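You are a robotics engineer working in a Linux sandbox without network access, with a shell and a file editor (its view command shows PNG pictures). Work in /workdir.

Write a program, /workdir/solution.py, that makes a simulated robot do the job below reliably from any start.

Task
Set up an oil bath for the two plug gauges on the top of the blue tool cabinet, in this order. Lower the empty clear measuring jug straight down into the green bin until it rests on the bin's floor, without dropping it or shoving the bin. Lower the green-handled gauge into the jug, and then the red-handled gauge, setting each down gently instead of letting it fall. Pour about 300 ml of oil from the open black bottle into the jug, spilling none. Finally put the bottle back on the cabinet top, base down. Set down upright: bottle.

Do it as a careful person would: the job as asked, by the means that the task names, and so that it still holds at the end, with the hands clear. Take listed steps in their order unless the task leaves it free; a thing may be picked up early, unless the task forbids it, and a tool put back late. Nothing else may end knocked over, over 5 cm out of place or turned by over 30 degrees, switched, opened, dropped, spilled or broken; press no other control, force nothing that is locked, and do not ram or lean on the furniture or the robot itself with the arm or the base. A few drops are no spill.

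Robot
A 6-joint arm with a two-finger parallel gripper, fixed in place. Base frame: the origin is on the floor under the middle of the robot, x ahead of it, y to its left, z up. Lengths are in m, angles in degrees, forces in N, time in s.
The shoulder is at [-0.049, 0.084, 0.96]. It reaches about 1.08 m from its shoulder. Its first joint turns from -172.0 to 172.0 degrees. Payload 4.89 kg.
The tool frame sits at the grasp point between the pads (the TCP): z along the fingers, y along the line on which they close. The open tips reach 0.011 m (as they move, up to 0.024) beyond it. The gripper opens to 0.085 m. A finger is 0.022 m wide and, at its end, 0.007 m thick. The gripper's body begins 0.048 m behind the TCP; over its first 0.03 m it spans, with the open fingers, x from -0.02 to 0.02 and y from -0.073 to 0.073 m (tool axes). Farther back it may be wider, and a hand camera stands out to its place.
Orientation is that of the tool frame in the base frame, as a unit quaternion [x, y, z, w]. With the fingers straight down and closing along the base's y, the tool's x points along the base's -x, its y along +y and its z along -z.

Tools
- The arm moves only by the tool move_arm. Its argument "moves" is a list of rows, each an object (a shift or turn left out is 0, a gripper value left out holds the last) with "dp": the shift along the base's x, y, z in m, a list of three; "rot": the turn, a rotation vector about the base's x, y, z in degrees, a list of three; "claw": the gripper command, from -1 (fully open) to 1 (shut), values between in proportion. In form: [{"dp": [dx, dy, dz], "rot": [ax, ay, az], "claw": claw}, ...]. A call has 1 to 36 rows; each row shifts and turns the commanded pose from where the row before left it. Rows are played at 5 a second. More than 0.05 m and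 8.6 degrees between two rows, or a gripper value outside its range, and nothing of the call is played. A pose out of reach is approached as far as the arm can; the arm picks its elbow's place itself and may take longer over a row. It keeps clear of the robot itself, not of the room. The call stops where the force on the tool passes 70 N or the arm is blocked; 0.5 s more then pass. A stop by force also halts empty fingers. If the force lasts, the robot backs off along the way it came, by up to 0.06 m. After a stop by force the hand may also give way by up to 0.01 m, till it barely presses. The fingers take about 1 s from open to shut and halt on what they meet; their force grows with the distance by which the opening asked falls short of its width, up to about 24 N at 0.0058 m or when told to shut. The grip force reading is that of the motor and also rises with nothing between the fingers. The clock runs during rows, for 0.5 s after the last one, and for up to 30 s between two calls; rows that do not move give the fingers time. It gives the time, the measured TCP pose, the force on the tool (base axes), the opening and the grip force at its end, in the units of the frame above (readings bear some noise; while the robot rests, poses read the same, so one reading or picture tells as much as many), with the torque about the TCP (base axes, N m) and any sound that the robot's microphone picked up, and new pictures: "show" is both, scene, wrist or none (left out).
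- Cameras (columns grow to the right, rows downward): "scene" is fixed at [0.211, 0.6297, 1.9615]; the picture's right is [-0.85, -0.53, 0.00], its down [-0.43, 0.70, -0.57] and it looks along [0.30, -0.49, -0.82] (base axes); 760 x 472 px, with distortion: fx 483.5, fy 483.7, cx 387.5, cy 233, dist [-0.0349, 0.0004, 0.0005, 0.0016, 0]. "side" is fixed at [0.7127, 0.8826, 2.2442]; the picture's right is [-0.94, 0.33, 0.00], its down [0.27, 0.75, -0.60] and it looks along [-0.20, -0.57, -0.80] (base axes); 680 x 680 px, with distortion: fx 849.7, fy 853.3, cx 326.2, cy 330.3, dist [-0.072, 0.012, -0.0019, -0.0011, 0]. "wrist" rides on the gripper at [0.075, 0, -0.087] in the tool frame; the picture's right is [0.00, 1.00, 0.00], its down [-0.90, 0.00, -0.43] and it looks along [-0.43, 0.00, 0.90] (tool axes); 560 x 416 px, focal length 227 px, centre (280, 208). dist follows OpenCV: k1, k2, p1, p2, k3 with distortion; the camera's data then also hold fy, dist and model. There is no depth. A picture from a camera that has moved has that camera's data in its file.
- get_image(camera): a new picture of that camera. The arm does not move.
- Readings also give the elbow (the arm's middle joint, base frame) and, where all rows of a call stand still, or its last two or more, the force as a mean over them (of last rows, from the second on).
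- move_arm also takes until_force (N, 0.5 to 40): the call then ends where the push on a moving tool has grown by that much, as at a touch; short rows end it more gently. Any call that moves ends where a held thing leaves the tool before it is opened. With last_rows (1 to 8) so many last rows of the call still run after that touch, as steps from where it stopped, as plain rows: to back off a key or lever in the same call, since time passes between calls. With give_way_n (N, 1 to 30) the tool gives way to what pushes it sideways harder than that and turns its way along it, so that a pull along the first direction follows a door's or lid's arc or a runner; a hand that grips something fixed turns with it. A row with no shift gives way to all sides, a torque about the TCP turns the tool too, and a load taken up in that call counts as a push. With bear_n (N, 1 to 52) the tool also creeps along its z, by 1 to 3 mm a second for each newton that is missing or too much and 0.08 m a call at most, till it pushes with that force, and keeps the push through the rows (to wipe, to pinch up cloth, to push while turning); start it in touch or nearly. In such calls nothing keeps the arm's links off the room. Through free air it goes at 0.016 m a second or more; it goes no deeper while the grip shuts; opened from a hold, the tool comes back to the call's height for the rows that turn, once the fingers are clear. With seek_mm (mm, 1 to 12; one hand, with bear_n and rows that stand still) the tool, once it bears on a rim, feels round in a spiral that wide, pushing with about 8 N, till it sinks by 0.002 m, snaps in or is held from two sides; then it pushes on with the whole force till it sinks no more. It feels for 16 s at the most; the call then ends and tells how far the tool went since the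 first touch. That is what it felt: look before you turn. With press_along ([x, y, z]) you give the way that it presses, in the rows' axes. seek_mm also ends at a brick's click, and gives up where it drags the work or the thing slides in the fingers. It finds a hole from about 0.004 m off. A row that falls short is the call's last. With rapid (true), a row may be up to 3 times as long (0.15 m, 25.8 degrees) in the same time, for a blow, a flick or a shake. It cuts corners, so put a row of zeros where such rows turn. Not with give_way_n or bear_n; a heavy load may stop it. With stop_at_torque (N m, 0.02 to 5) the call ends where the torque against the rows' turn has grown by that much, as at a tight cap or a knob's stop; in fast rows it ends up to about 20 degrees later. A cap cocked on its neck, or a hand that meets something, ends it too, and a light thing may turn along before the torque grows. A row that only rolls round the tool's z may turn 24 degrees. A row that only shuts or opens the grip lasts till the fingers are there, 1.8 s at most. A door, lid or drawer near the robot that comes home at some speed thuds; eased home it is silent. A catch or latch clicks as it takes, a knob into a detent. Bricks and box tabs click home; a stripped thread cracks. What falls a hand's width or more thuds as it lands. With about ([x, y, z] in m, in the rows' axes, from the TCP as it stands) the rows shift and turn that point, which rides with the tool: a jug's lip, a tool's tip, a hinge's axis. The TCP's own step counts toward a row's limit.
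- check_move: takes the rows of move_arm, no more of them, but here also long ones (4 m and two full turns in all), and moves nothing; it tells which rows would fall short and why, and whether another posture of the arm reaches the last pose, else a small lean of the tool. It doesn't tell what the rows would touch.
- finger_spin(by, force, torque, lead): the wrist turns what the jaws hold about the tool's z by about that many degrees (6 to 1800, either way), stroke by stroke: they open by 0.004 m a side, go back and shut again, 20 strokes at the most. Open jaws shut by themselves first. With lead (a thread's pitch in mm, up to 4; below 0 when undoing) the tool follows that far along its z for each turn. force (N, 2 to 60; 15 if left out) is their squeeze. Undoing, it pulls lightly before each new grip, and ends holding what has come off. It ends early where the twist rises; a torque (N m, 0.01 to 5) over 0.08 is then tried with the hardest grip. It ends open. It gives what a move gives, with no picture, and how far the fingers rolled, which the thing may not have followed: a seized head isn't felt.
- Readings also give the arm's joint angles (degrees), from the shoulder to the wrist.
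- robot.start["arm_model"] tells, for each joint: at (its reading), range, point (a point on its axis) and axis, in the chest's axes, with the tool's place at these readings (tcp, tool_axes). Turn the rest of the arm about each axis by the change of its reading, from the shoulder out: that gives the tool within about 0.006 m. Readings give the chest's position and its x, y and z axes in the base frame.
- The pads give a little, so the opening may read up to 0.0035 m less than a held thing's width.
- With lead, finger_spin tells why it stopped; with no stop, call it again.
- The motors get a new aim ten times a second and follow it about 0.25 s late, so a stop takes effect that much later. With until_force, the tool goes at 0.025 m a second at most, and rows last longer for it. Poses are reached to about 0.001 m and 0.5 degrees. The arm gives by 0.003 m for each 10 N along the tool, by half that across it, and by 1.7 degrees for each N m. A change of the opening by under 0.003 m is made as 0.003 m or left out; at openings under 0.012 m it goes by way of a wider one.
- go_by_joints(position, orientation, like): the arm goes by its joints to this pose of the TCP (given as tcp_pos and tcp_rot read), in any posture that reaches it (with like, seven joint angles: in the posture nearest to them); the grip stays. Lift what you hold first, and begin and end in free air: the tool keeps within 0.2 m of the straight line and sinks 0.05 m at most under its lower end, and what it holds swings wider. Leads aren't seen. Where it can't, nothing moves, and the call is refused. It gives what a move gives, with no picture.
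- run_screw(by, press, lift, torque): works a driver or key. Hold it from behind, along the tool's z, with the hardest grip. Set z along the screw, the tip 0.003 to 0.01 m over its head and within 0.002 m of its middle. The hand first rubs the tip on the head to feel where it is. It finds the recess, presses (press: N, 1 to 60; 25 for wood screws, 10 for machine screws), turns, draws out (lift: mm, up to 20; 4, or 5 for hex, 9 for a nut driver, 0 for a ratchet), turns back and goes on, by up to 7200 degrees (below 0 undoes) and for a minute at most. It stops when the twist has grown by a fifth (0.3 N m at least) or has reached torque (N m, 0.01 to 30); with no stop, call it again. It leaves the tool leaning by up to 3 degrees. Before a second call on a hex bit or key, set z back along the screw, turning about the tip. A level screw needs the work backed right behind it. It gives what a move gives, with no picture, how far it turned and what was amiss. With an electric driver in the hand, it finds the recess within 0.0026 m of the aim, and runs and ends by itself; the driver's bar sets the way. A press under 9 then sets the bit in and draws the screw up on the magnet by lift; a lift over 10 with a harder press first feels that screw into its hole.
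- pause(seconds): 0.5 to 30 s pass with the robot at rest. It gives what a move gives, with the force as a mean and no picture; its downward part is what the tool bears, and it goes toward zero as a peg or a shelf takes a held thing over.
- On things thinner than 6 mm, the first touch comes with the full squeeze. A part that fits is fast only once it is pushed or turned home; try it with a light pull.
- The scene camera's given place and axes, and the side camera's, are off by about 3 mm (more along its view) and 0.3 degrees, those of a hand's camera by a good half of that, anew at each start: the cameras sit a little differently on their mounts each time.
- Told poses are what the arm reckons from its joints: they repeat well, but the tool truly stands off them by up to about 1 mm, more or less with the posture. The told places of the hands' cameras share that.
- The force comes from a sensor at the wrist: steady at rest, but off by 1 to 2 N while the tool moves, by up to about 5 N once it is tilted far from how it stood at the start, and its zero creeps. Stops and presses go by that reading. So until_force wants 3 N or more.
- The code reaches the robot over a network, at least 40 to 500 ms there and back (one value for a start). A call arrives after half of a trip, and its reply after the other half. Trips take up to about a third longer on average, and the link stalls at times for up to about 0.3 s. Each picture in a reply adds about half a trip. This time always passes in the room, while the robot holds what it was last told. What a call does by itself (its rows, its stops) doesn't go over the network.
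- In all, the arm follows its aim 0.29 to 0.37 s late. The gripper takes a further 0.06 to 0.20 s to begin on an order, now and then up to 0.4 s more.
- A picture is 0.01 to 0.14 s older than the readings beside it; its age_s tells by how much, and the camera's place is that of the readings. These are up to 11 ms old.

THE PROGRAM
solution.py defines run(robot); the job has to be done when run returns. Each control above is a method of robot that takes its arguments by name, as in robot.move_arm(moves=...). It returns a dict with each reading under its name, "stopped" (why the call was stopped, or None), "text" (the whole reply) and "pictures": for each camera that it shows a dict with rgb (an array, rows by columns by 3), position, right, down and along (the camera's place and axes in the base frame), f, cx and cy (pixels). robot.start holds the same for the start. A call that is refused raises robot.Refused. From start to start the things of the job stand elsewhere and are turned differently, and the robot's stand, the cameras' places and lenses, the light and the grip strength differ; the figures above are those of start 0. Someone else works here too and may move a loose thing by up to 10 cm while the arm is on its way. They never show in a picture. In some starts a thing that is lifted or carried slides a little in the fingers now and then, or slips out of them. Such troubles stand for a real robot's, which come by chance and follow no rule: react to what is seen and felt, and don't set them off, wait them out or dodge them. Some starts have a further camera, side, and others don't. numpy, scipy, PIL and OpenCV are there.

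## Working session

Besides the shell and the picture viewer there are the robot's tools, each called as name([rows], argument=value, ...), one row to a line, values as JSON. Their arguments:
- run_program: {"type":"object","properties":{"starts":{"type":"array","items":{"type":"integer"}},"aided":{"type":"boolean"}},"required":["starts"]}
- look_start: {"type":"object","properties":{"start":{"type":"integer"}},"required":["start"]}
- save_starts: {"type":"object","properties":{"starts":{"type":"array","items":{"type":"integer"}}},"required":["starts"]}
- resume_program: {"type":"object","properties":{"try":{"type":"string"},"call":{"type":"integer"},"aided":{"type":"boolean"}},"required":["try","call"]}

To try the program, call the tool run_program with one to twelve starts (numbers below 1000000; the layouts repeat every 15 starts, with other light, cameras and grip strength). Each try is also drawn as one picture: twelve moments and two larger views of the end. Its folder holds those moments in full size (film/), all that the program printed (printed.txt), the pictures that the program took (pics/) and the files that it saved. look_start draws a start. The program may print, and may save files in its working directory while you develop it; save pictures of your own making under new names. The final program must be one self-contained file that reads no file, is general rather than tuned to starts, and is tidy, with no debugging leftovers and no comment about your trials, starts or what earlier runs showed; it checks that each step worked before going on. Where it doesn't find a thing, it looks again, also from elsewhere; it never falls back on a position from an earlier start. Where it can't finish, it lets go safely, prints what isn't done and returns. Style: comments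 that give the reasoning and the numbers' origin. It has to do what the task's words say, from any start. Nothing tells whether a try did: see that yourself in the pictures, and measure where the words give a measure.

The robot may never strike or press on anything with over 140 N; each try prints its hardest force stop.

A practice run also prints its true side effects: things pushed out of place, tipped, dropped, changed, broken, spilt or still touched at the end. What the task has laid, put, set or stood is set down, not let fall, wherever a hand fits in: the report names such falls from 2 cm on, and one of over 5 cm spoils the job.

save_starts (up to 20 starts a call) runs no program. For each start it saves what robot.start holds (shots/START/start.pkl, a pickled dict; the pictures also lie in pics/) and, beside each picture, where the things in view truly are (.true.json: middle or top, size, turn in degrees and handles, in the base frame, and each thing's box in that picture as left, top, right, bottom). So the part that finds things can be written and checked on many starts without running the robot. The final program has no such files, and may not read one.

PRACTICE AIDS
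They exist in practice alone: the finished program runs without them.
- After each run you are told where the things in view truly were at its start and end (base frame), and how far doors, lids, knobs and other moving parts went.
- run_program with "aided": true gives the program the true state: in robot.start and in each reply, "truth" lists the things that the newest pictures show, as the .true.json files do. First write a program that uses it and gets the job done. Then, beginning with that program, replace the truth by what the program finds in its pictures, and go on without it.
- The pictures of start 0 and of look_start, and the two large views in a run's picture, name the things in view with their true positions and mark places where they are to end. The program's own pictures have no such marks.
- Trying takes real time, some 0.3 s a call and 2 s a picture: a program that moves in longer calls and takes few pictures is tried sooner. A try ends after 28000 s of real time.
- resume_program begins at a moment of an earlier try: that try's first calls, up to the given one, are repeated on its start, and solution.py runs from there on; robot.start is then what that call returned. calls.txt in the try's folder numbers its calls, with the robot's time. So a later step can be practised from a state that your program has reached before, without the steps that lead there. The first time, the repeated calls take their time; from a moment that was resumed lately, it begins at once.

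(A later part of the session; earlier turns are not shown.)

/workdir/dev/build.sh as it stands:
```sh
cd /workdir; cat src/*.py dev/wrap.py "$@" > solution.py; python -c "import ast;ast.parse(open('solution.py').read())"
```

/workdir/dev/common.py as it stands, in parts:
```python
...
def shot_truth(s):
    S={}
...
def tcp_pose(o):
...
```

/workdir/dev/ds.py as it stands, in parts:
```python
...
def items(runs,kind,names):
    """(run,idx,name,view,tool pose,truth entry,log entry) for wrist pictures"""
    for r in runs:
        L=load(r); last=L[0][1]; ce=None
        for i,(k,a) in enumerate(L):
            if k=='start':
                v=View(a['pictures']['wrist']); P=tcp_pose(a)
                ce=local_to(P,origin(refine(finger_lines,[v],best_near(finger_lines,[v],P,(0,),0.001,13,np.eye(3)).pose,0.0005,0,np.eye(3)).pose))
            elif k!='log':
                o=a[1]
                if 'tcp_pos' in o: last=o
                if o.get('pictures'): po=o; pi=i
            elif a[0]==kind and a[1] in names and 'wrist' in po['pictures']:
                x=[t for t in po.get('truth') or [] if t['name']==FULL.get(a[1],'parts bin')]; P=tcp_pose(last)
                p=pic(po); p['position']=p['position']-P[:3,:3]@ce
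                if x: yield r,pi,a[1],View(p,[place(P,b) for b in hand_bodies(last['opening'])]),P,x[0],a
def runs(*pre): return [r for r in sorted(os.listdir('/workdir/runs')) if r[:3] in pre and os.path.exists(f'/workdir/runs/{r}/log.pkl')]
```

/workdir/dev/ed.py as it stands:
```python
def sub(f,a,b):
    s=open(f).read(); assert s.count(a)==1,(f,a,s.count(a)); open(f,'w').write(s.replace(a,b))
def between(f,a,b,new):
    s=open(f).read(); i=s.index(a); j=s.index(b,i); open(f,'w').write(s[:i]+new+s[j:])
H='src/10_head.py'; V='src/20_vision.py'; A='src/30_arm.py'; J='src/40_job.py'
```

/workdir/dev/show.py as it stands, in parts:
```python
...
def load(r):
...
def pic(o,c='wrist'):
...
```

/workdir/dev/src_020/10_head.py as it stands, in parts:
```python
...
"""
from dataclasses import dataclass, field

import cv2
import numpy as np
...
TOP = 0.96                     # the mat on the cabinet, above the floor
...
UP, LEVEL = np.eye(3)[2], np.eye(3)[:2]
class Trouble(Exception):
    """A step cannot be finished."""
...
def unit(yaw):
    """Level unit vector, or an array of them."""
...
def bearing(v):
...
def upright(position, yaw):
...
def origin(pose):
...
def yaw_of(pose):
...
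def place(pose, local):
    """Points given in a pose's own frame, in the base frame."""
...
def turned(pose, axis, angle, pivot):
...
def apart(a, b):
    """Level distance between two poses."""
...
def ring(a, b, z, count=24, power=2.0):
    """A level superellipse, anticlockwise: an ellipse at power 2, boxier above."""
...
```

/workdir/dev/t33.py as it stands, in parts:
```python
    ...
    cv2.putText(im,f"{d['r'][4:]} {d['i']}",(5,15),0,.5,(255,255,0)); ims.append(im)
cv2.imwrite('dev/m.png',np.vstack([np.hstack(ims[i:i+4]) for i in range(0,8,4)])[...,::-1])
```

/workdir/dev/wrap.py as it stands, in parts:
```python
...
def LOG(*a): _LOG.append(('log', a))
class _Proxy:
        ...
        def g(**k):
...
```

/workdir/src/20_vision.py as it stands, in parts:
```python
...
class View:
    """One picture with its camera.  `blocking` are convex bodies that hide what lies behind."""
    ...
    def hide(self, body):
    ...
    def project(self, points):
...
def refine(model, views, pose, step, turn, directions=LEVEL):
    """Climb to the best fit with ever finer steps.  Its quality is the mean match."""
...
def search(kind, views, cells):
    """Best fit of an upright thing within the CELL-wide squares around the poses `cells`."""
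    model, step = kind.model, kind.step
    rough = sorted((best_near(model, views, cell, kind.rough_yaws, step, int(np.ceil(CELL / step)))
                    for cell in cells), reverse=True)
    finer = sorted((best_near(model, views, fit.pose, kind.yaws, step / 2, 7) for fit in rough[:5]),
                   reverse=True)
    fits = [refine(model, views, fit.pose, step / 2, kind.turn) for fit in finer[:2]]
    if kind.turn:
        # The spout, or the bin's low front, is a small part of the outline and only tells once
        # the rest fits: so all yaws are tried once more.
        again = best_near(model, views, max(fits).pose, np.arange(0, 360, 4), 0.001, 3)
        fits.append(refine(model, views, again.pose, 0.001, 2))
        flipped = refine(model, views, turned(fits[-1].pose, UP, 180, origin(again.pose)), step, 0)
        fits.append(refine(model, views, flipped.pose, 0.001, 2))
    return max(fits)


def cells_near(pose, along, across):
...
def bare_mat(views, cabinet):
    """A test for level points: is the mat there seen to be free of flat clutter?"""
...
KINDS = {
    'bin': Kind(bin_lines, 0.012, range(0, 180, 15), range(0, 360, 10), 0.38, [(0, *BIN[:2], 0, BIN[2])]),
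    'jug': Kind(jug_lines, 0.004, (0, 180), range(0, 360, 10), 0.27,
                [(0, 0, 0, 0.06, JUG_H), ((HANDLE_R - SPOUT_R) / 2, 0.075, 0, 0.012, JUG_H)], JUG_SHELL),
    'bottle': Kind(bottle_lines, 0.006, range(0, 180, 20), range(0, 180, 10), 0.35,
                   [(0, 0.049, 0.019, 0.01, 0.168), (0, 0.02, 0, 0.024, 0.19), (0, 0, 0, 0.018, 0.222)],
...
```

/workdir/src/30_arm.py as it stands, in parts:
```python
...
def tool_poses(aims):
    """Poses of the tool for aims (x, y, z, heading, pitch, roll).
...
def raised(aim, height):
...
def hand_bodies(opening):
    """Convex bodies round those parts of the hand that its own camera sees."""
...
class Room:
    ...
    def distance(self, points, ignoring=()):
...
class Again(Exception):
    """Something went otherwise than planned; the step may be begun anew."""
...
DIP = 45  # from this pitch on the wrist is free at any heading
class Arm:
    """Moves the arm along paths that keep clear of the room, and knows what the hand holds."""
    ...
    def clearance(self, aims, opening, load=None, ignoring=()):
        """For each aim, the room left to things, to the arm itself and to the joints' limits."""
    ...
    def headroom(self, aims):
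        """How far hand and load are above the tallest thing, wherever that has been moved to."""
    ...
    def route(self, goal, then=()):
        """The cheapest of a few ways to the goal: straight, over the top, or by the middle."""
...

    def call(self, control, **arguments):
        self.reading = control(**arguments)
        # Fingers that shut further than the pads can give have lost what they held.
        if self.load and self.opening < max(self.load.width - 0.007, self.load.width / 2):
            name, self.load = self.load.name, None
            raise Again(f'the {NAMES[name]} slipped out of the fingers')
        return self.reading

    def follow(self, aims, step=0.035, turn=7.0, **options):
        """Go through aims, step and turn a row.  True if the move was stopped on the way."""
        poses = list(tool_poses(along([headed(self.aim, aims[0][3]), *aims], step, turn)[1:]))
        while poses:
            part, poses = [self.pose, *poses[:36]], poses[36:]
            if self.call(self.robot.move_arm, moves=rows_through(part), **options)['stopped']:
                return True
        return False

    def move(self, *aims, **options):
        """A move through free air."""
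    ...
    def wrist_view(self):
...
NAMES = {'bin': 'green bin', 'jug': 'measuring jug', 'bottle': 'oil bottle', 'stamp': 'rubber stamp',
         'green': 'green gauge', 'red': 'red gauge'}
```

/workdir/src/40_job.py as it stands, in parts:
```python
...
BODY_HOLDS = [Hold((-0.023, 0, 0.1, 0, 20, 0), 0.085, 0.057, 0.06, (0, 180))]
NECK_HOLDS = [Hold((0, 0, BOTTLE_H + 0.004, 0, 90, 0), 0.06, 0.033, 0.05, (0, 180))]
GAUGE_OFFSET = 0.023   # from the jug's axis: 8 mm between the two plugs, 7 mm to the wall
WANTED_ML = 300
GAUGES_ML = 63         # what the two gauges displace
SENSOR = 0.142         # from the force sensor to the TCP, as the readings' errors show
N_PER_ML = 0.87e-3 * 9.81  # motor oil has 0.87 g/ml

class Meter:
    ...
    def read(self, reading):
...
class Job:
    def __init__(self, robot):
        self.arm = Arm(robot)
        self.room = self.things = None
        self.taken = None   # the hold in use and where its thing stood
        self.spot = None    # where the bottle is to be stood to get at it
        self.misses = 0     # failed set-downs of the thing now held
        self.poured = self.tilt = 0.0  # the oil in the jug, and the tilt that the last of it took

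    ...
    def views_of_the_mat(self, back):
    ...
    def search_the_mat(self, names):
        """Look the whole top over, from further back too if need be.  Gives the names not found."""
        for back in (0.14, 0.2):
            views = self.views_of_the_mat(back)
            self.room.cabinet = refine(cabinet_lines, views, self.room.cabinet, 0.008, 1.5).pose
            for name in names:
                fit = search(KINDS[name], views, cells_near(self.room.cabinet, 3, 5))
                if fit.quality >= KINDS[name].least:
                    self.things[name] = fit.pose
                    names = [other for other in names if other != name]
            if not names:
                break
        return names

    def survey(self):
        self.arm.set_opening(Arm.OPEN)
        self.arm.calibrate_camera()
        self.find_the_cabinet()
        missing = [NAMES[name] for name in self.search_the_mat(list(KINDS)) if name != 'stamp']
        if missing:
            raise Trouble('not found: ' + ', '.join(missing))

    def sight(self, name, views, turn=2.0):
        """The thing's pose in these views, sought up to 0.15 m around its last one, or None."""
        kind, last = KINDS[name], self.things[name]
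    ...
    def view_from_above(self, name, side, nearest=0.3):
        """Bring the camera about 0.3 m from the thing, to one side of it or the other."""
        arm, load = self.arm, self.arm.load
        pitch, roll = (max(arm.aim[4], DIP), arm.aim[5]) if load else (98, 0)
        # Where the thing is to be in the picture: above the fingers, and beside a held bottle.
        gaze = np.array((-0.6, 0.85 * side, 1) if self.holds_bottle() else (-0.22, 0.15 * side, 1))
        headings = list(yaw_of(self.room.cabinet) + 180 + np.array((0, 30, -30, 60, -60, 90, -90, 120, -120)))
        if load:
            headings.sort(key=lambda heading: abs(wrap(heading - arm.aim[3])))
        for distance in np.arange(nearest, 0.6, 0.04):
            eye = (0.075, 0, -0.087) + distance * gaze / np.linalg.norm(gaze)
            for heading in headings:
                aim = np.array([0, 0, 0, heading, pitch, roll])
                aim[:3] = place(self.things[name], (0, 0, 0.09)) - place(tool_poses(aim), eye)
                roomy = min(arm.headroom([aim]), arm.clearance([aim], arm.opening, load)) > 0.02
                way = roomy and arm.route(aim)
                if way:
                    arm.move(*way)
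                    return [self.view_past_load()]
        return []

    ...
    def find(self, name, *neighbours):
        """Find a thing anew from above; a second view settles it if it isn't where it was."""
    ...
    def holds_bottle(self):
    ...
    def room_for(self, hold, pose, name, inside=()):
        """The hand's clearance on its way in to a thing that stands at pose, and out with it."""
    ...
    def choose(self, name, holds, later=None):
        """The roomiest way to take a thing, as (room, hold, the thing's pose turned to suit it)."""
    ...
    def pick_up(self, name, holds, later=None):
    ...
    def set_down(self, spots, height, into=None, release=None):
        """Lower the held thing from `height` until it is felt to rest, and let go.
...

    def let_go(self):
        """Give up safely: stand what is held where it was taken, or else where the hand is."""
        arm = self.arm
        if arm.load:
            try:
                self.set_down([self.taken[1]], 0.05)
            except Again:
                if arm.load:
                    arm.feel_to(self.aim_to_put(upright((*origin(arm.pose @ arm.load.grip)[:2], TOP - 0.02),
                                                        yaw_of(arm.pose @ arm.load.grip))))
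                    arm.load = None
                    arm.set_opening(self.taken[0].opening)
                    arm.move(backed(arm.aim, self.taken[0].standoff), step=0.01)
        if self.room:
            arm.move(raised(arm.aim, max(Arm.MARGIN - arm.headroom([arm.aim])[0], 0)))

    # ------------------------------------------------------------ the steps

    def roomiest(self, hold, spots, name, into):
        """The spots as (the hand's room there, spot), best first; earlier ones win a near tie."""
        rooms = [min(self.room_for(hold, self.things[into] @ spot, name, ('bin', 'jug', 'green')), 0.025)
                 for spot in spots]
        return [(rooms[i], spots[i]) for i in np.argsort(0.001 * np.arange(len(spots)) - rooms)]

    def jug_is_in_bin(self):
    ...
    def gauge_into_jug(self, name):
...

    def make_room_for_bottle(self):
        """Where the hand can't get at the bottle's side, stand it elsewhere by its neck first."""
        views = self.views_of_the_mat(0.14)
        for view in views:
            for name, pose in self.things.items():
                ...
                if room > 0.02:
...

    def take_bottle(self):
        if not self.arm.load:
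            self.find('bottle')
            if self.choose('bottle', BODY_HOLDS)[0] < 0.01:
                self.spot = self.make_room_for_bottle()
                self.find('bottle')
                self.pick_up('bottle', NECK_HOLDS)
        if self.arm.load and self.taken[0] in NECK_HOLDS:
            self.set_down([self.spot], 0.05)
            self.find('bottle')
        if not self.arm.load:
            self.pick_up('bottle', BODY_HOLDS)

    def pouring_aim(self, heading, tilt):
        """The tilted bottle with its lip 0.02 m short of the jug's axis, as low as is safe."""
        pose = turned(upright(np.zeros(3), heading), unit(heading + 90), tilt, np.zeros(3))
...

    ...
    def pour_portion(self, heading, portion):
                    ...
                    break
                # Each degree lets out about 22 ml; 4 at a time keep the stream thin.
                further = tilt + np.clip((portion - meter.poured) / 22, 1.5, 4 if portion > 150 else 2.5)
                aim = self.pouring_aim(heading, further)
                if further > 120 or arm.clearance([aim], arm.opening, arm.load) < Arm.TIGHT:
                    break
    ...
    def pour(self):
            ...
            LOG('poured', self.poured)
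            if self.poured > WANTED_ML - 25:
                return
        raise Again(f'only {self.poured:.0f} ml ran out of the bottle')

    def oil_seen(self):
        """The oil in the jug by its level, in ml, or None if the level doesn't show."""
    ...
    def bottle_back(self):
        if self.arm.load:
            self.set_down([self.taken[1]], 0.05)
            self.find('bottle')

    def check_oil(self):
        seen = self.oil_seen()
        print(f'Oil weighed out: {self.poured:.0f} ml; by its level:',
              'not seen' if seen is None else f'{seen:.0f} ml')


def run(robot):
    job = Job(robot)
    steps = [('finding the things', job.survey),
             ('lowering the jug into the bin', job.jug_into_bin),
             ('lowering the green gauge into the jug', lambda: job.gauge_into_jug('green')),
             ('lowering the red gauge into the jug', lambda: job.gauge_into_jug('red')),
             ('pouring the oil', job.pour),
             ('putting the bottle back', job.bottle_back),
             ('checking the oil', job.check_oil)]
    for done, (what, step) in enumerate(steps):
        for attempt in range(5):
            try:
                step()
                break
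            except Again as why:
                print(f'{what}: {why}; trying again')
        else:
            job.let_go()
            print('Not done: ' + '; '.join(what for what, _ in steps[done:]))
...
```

```bash
cd /workdir && cat > dev/x11.py <<'E'

def _run(robot):
    global WANTED_ML
    job = Job(robot); arm = job.arm
    job.survey()
    for WANTED_ML in (250, 500):
        job.pour(); job.bottle_back(); s = job.oil_seen()
        print('weighed', job.poured, 'level', s and s + GAUGES_ML)
        jug = job.things['jug']
        for heading in range(-60, 150, 30):
            for pitch in (0, 10, 20, 35):
                aim = np.array([0, 0, 0, heading, pitch, 0], float)
                aim[:3] = place(jug, (0, 0, 0.06)) - place(tool_poses(aim), np.array((0.075, 0, -0.087)) + 0.2 * np.array((-0.3, 0, 1)))
                if arm.clearance([aim], arm.opening)[0] > 0.012:
                    way = arm.route(aim)
                    if way:
                        arm.move(*way); arm.wrist_view(); LOG('side', heading, pitch); break
E
bash dev/build.sh dev/x11.py
```

```text
(no output)
```

run_program(starts=[4], aided=true)

```text
start 4: the program ran to its end; ended at 435 s after 292 calls; force stops 0; side effects: none; picture: runs/022_start4/film.png
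truly, at the start (base frame, m): measuring jug middle [0.474, 0.375, 1.032], turned 110.0 degrees; parts bin middle [0.65, -0.129, 1.022], turned 84.0 degrees; green plug gauge middle [0.804, 0.239, 1.008], turned 3.0 degrees; red plug gauge middle [0.789, 0.37, 1.008], turned -128.0 degrees; motor oil bottle middle [0.471, 0.182, 1.071], turned 13.0 degrees; tool cabinet top top [0.618, 0.12, 0.96], turned -90.0 degrees; box of panel pins middle [0.462, -0.441, 1.398], turned -85.0 degrees
truly, at the end (base frame, m): measuring jug middle [0.474, 0.375, 1.032], turned 110.0 degrees; parts bin middle [0.65, -0.129, 1.022], turned 84.0 degrees; green plug gauge middle [0.804, 0.239, 1.008], turned 3.0 degrees; red plug gauge middle [0.789, 0.37, 1.008], turned -128.0 degrees; motor oil bottle middle [0.466, 0.18, 1.071], turned 14.0 degrees; tool cabinet top top [0.618, 0.12, 0.96], turned -90.0 degrees; rubber stamp middle [0.658, 0.3, 0.999], turned -90.0 degrees; top tool cabinet drawer middle [0.516, 0.12, 0.863], slid to 0.0 (shut 0.0, open 0.375); ink pad middle [0.658, 0.16, 0.968], turned -90.0 degrees; second tool cabinet drawer middle [0.516, 0.12, 0.755], slid to 0.0 (shut 0.0, open 0.375)
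truly, parts that move: top tool cabinet drawer slides from 0 (shut) to 375 (open) mm: 0 at the start, 0 to 0 on the way, 0 at the end; second tool cabinet drawer slides from 0 (shut) to 375 (open) mm: 0 at the start, 0 to 0 on the way, 0 at the end; third tool cabinet drawer slides from 0 (shut) to 375 (open) mm: 0 at the start, 0 to 0 on the way, 0 at the end
weighed 267.19234105425903 level 261.54458598726137
weighed 487.55423187179184 level 437.50000000000034
```

```bash
cd /workdir && python dev/show.py mwpl 022_start4 | grep -v ' 0.0 0.0 4'; cat > dev/t36.py <<'E'
from ds import *
r=sys.argv[1]; L=load(r); ims=[]; T=shot_truth(int(r.split('start')[1])%15)['jug']
for i,(k,a) in enumerate(L):
    if k=='log' and a[0]=='side':
        p=pic(L[i-1][1][1]); v=View(p); c=v.project(place(T,(0,0,.06)))
        im=cv2.resize(cv2.getRectSubPix(p['rgb'],(170,190),tuple(map(float,c))),None,fx=2.4,fy=2.4,interpolation=cv2.INTER_CUBIC)
        cv2.putText(im,f'{i} {a[1:]}',(5,15),0,.5,(255,255,0)); ims.append(im)
while len(ims)%4: ims.append(ims[0]*0)
cv2.imwrite('dev/m.png',np.vstack([np.hstack(ims[i:i+4]) for i in range(0,len(ims),4)])[...,::-1])
E
python dev/t36.py 022_start4
```

```text
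== 022_start4
40 65.1 weigh 762.7 23.0
99 135.5 meter 84.0 73.2 4.3 5
106 143.6 meter 88.0 158.0 4.1 6
111 149.1 meter 89.5 200.5 4.8 4
120 166.0 weigh 571.6 22.9
120 166.0 poured 191.1
148 202.6 meter 91.5 41.7 4.0 4
153 208.0 meter 93.0 72.8 3.4 4
162 225.7 weigh 495.5 22.8
162 225.7 poured 267.2
182 253.3 level 0.0395 0.4333 267.2
182 253.3 level 0.04 0.4451 267.2
221 327.7 weigh 496.6 21.9
239 353.4 meter 93.0 13.5 2.0 4
246 361.5 meter 97.0 79.4 1.6 6
252 368.3 meter 100.8 141.7 4.5 5
257 374.0 meter 102.3 173.9 3.3 4
266 391.7 weigh 276.3 22.1
266 391.7 poured 487.6
286 419.4 level 0.0595 0.4834 487.6
286 419.4 level 0.063 0.4779 487.6
```

View /workdir/dev/m.png

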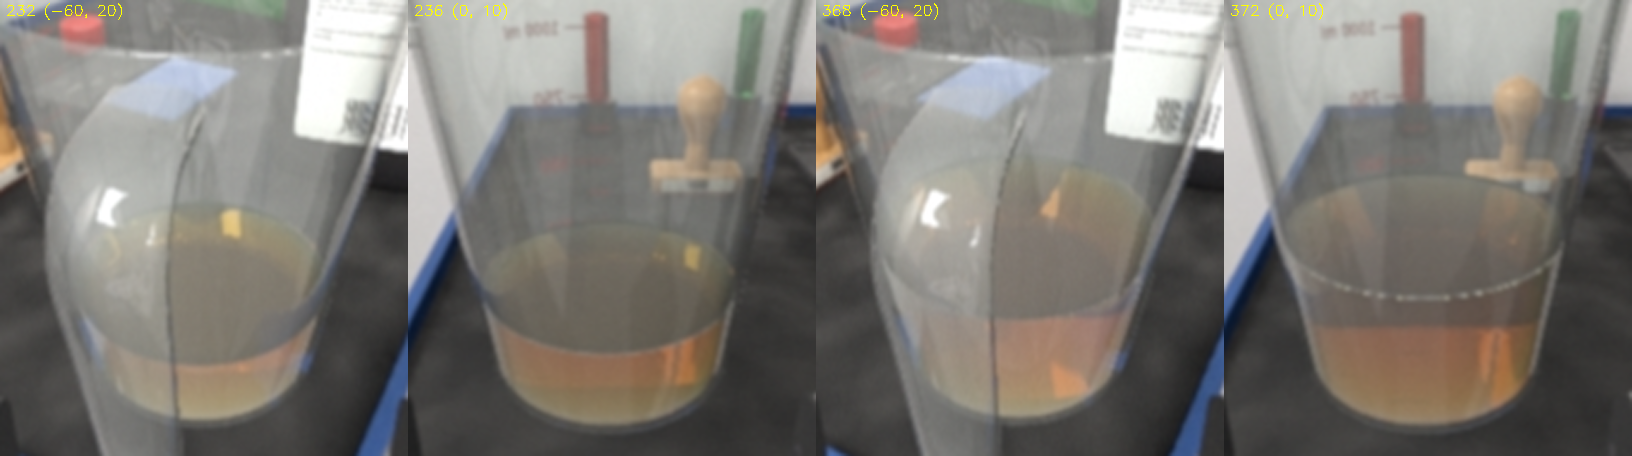

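```bash
cd /workdir && cat > dev/t37.py <<'E'
from ds import *
r=sys.argv[1]; L=load(r); ims=[]; T=shot_truth(int(r.split('start')[1])%15)['jug']; ce=[a[1] for kk,a in L if kk=='log' and a[0]=='camera'][0]
for i,(k,a) in enumerate(L):
    if k not in('log','start') and 'tcp_rot' in a[1]: P=tcp_pose(a[1])
    if k=='log' and a[0]=='side' and a[1]==0:
        p=pic(L[i-1][1][1]); p['position']=np.array(p['position'])-P[:3,:3]@ce; v=View(p)
        for far in (0,180):
            a0=bearing(origin(T)-v.eye)+far; zs=np.arange(.13,-.001,-.0002); an=a0+np.arange(60,-60,-.33); rr=(.046+.085*(zs-.0025))
            pts=origin(T)+unit(an)[None]*rr[:,None,None]+zs[:,None,None]*UP
            im=cv2.remap(p['rgb'],v.project(pts),None,cv2.INTER_CUBIC)[...,::-1].copy(); im=np.clip((im.astype(float)-40)*1.7,0,255).astype(np.uint8)
            for z in range(0,131,5):
                y=int((.13-z/1e3)/.0002); cv2.line(im,(0,y),(15,y),(255,255,0),1); cv2.line(im,(175,y),(180,y),(255,255,0),1); cv2.putText(im,str(z),(17,y+4),0,.4,(255,255,0),1)
            ims.append(im)
cv2.imwrite('dev/m.png',np.hstack(ims))
E
python dev/t37.py 022_start4
```

```text
(no output)
```

View /workdir/dev/m.png

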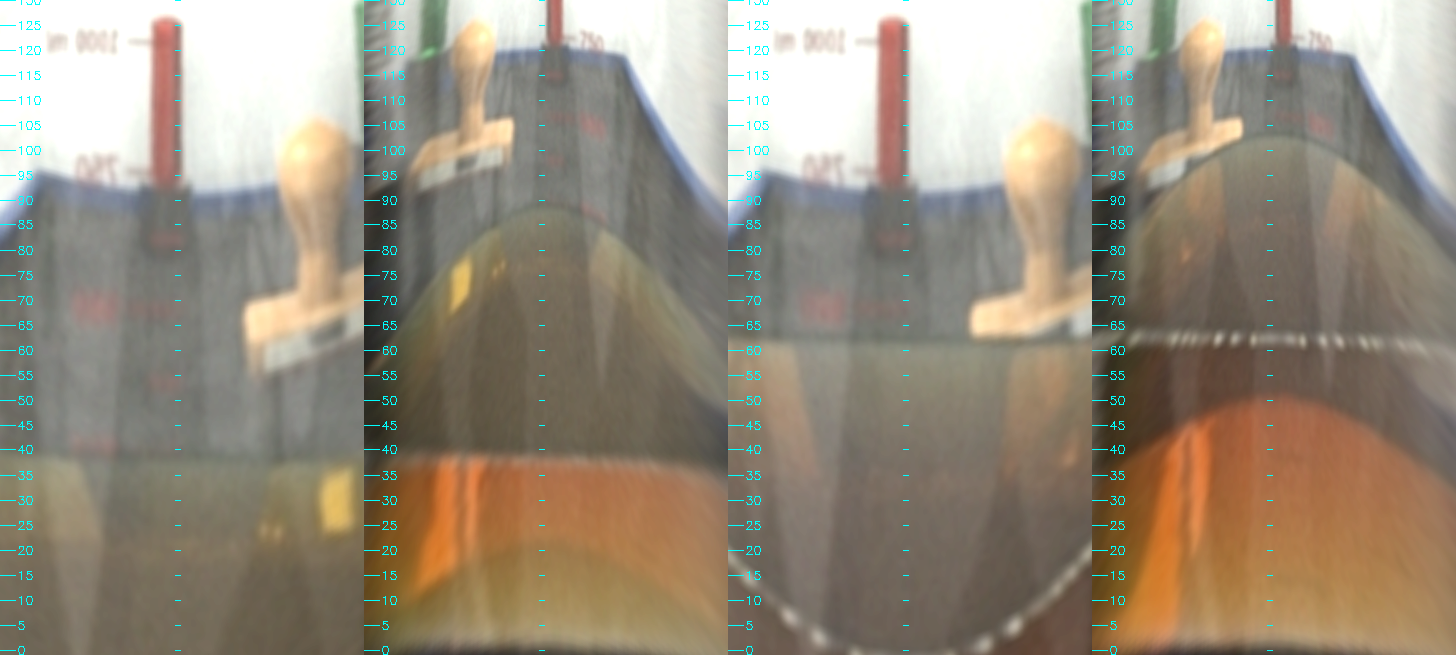

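```bash
cd /workdir
cat > dev/t38.py <<'E'
# survey qualities, true and best spurious
from ds import *
for r in runs(*sys.argv[1:]):
    L=load(r); ce=[a[1] for kk,a in L if kk=='log' and a[0]=='camera'][0]; T=shot_truth(int(r.split('start')[1])%15); vs=[]
    for i,(k,a) in enumerate(L[:16]):
        if k in('log','start'): continue
        if 'tcp_rot' in a[1]: last=a[1]
        if k=='get_image' and 'wrist' in a[1]['pictures'] and i>4 and len(vs)<3:
            P=tcp_pose(last); p=pic(a[1]); p['position']=np.array(p['position'])-P[:3,:3]@ce
            vs.append(View(p,[place(P,b) for b in hand_bodies(last['opening'])]))
    cab=T['cabinet']; cells=cells_near(cab,3,5); s=r[4:]
    for n in ('jug','green','red','bottle','bin'):
        f=search(KINDS[n],vs,cells); g=search(KINDS[n],vs,[c for c in cells if apart(c,T[n])>(.08 if n in('green','red') else .14)])
        s+=' | %s %.2f/%.2f %.0f/%.0f'%(err(n,f.pose,T[n]) if n=='jug' else n[:3]+'%.0f'%(apart(f.pose,T[n])*1e3),f.quality,g.quality,f.total,g.total)
    print(s,flush=True)
E
time python dev/t38.py 020
```

```text
start10 | jug(+0.3 -3.1 +2.0) 0.49/0.16 311/115 | gre1 0.54/0.22 92/40 | red2 0.56/0.36 71/66 | bot3 0.53/0.32 160/87 | bin2 0.59/0.31 308/162
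start11 | jug(+1.7 +0.9 +0.0) 0.46/0.14 309/98 | gre1 0.58/0.17 96/37 | red2 0.57/0.34 83/49 | bot1 0.49/0.35 153/96 | bin0 0.63/0.62 315/311
start12 | jug(+1.0 -0.2 +0.0) 0.48/0.15 311/85 | gre0 0.45/0.22 98/43 | red2 0.64/0.32 128/53 | bot0 0.48/0.31 147/95 | bin1 0.64/0.25 305/125
start13 | jug(+0.1 -1.0 +1.0) 0.47/0.16 286/112 | gre3 0.54/0.21 77/45 | red0 0.65/0.19 140/28 | bot1 0.50/0.24 155/76 | bin1 0.56/0.56 271/271
start14 | jug(+0.8 +0.6 +0.0) 0.44/0.17 285/117 | gre4 0.54/0.20 93/43 | red4 0.56/0.32 80/62 | bot2 0.55/0.30 163/97 | bin2 0.53/0.33 259/168
start2 | jug(-0.3 +2.3 -1.0) 0.47/0.16 310/109 | gre1 0.51/0.19 90/42 | red3 0.51/0.32 61/47 | bot1 0.55/0.37 170/103 | bin0 0.57/0.32 286/153
start3 | jug(+0.7 +1.1 +1.0) 0.39/0.13 240/78 | gre4 0.52/0.17 102/36 | red3 0.62/0.32 132/59 | bot3 0.49/0.47 142/131 | bin2 0.47/0.33 225/154
start5 | jug(-0.6 +3.0 -1.0) 0.37/0.14 235/84 | gre3 0.52/0.21 71/42 | red3 0.64/0.34 131/70 | bot0 0.57/0.35 173/91 | bin2 0.61/0.37 295/181
start6 | jug(-2.4 -0.3 +0.0) 0.34/0.14 208/95 | gre2 0.54/0.21 96/43 | red1 0.67/0.34 114/70 | bot1 0.54/0.26 167/82 | bin0 0.57/0.57 269/266
start7 | jug(-2.1 +2.8 +1.0) 0.32/0.16 200/115 | gre3 0.55/0.22 109/44 | red1 0.63/0.33 129/48 | bot3 0.56/0.40 172/112 | bin4 0.58/0.48 283/242
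start8 | jug(+1.3 +1.4 -3.0) 0.28/0.15 192/103 | gre4 0.49/0.21 88/44 | red2 0.62/0.31 103/53 | bot1 0.51/0.38 165/97 | bin1 0.54/0.28 263/126
start9 | jug(+0.0 -1.5 +2.0) 0.32/0.21 198/138 | gre1 0.52/0.21 75/42 | red2 0.61/0.35 83/70 | bot2 0.53/0.32 167/89 | bin1 0.61/0.61 275/275
real	3m23.879s
user	3m23.661s
sys	0m0.224s
```

```bash
cd /workdir && cat > /tmp/e4.py <<'E'
import sys; sys.path.insert(0,'dev')
from ed import *
sub(H,"from dataclasses import dataclass, field\n","from dataclasses import dataclass, field\nfrom itertools import chain, islice\n")
sub(V,"range(0, 360, 10), 0.27,","range(0, 360, 10), 0.24,")
sub(V,'''    fits = [refine(model, views, fit.pose, step / 2, kind.turn) for fit in finer[:2]]
''','''    fits = [refine(model, views, fit.pose, step / 2, kind.turn) for fit in finer[:2 if kind.turn else 4]]
''')
sub(V,'''        fits.append(refine(model, views, flipped.pose, 0.001, 2))
    return max(fits)
''','''        fits.append(refine(model, views, flipped.pose, 0.001, 2))
    # A good match in one view has to beat a poor one in three, as of the red cap for a red gauge.
    return max(fits, key=lambda fit: fit.total * abs(fit.quality))
''')
between(A,"    def call(self, control","    def follow(",'''    def call(self, control, **arguments):
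        self.reading = control(**arguments)
        # Fingers that shut further than the pads can give have lost what they held.
        if self.load and self.opening < max(self.load.width - 0.007, self.load.width / 2):
            name, was = self.load.name, self.pose @ self.load.grip
            self.room.things[name], self.load = upright((*origin(was)[:2], TOP), yaw_of(was)), None
            raise Again(f'the {NAMES[name]} slipped out of the fingers')
        return self.reading

''')
sub(J,'''        self.room = self.things = None
        self.taken''','''        self.room = self.things = self.is_bare = None
        self.taken''')
sub(J,'''            if not names:
                break
        return names
''','''            if not names:
                break
        self.map_the_mat(views)
        return names

    def map_the_mat(self, views):
        """Note where the mat is bare, so that a thing could be stood there."""
        for view in views:
            for name, pose in self.things.items():
                for middle, length, width, radius, height in KINDS[name].solids:
                    view.hide(place(pose, np.vstack([ring(length + radius, width + radius, z, 12, 4)
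                                                     for z in (0, height)]) + (middle, 0, 0)))
        self.is_bare = bare_mat(views, self.room.cabinet)
''')
sub(J,"pitch, roll = (max(arm.aim[4], DIP), arm.aim[5]) if load else (98, 0)","pitch, roll = (DIP, 0) if self.holds_bottle() else arm.aim[4:] if load else (98, 0)")
between(J,"    def let_go(self):","    # ------------------------------------------------------------ the steps",'''    def free_spots(self, name, hold, then=None):
        """Bare places where the held thing can be stood, and be taken by `then`; nearest first."""
        shell = KINDS[name].shell
        foot = np.vstack([shell * (part, part, 0) for part in (0.35, 0.7, 1)])
        spots = [upright(place(self.room.cabinet, (x, y, 0)), yaw) for x in np.arange(-0.16, 0.17, 0.02)
                 for y in np.arange(-0.26, 0.27, 0.02) for yaw in range(0, 360, 15)]
        for spot in sorted(spots, key=lambda spot: apart(spot, self.things[name])):
            if (self.is_bare(place(spot, foot))
                    and self.room.distance(place(spot, shell), (name, 'mat')).min() > 0.025
                    and (not then or max(self.room_for(then, turned(spot, UP, turn, origin(spot)), name)
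                                         for turn in then.turns) > 0.02)
                    and self.room_for(hold, spot, name) > 0.02):
                yield spot

    def put_back(self):
        """Stand the held thing where it was taken, or 0.05 m further off for each failed try."""
        hold, taken = self.taken
        spots = chain([taken], self.free_spots(self.arm.load.name, hold))
        self.set_down(islice((spot for spot in spots if apart(spot, taken) >= 0.05 * self.misses), 8), 0.05)

    def right_the_bottle(self):
        """After a pour that was broken off, this comes before anything else."""
        aim = self.arm.aim
        if self.holds_bottle() and aim[4] > DIP + 10:
            self.arm.move(np.r_[raised(aim, 0.05)[:4], DIP, 0], turn=4)

    def let_go(self):
        """Give up safely: put down what is held, and lift the hand clear."""
        arm = self.arm
        if arm.load:
            self.put_back()
        if self.room:
            arm.move(raised(arm.aim, max(Arm.MARGIN - arm.headroom([arm.aim])[0], 0)))

''')
between(J,"    def make_room_for_bottle(self):","    def pouring_aim(",'''    def take_bottle(self):
        """Take it by its side; where the hand can't get at that, move it by its neck first."""
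        if not self.arm.load:
            self.find('bottle')
            if self.choose('bottle', BODY_HOLDS)[0] < 0.008:
                self.map_the_mat(self.views_of_the_mat(0.14))
                self.find('bottle')
                self.pick_up('bottle', NECK_HOLDS)
        if self.arm.load and self.taken[0] in NECK_HOLDS:
            self.set_down(islice(self.free_spots('bottle', *NECK_HOLDS, *BODY_HOLDS), 8), 0.05)
            self.find('bottle')
        if not self.arm.load:
            self.pick_up('bottle', BODY_HOLDS)

''')
sub(J,"        self.spot = None    # where the bottle is to be stood to get at it\n","")
sub(J,"N_PER_ML = 0.87e-3 * 9.81  # motor oil has 0.87 g/ml","N_PER_ML = 0.935e-3 * 9.81  # calibrated against the jug's marks")
sub(J,'''            if self.poured > WANTED_ML - 25:
                return
        raise Again(f'only {self.poured:.0f} ml ran out of the bottle')
''','''            if self.poured > WANTED_ML - 20:
                return
            if self.tilt > EMPTY_TILT - 4:
                raise Trouble(f'the bottle held only {self.poured:.0f} ml')
        raise Again(f'only {self.poured:.0f} ml have run out')
''')
sub(J,"if further > 120 or","if further > EMPTY_TILT or")
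sub(J,"WANTED_ML = 300\n","WANTED_ML = 300\nEMPTY_TILT = 120       # by then the bottle's shoulder has drained\n")
sub(J,"np.clip((portion - meter.poured) / 22, 1.5, 4 if portion > 150 else 2.5)","np.clip((portion - meter.promised) / 21, 1, 4 if portion > 150 else 2.5)")
sub(J,"about 22 ml;","about 21 ml;")
sub(J,'''        if self.arm.load:
            self.set_down([self.taken[1]], 0.05)
            self.find('bottle')
''','''        if self.arm.load:
            self.put_back()
        self.find('bottle')
''')
between(J,"    def check_oil(self):","def run(robot):",'''    def check_oil(self):
        seen = self.oil_seen()
        print(f'Oil by weight: {self.poured:.0f} ml; by its level:',
              'not seen' if seen is None else f'{seen:.0f} ml')
        # The level is good to about 15 ml, the weighing to about 10.
        if max(abs(ml - WANTED_ML) for ml in (self.poured, seen) if ml is not None) > 60:
            raise Trouble(f'that is not about {WANTED_ML} ml')

    def attempt(self, what, step):
        """Do a step, beginning it anew where that may help.  True if it is done."""
        for _ in range(6):
            try:
                self.right_the_bottle()
                step()
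                return True
            except (Again, self.arm.robot.Refused) as why:
                print(f'{what}: {why}')
            except Trouble as why:
                print(f'{what}: {why}')
                break
        return False


''')
s=open(J).read(); s=s[:s.index("def run(robot):")]+'''def run(robot):
    job = Job(robot)
    steps = [('finding the things', job.survey),
             ('lowering the jug into the bin', job.jug_into_bin),
             ('lowering the green gauge into the jug', lambda: job.gauge_into_jug('green')),
             ('lowering the red gauge into the jug', lambda: job.gauge_into_jug('red')),
             ('pouring the oil', job.pour),
             ('putting the bottle back', job.bottle_back),
             ('checking the oil', job.check_oil)]
    for done, (what, step) in enumerate(steps):
        if not job.attempt(what, step):
            job.attempt('letting go', job.let_go)
            print('Not done: ' + '; '.join(what for what, _ in steps[done:]))
            if job.arm.load:
                print(f'The {NAMES[job.arm.load.name]} is still held: there was no safe place for it.')
            return
    print('Done.')
'''; open(J,'w').write(s)
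E
python /tmp/e4.py; bash dev/build.sh; cat > dev/moves.py <<'E'
# true moves of things that were not held
from show import *
for r in sys.argv[1:]:
    L=load(r); T={}; n=0; out=[]; grip=0; last={}
    for k,a in L:
        if k=='log': continue
        o=a if k=='start' else a[1]; n+=k!='start'
        for t in o.get('truth') or []:
            c=t.get('centre'); nm=t['name']
            if c is None: continue
            if nm in T and abs(c[2]-T[nm][0][2])<.002 and c[2]<1.075 and np.hypot(*(np.array(c)-T[nm][0])[:2])>.008 and not(nm.endswith('jug') and c[2]>1.04): out.append('%s %d-%d %.0fmm'%(nm,T[nm][1],n,np.hypot(*(np.array(c)-T[nm][0])[:2])*1e3))
            T[nm]=(np.array(c),n)
    print(r,out)
E
python dev/moves.py $(ls runs | grep -E '^(015|020|021)')
```

```text
015_start3 []
015_start4 []
015_start6 []
020_start10 []
020_start11 ['measuring jug 19-20 62mm']
020_start12 []
020_start13 ['measuring jug 21-22 94mm']
020_start14 ['ink pad 27-28 9mm', 'parts bin 75-76 8mm']
020_start2 []
020_start3 []
020_start5 []
020_start6 []
020_start7 []
020_start8 []
020_start9 []
021_start12 []
021_start14 []
021_start2 []
021_start7 []
```

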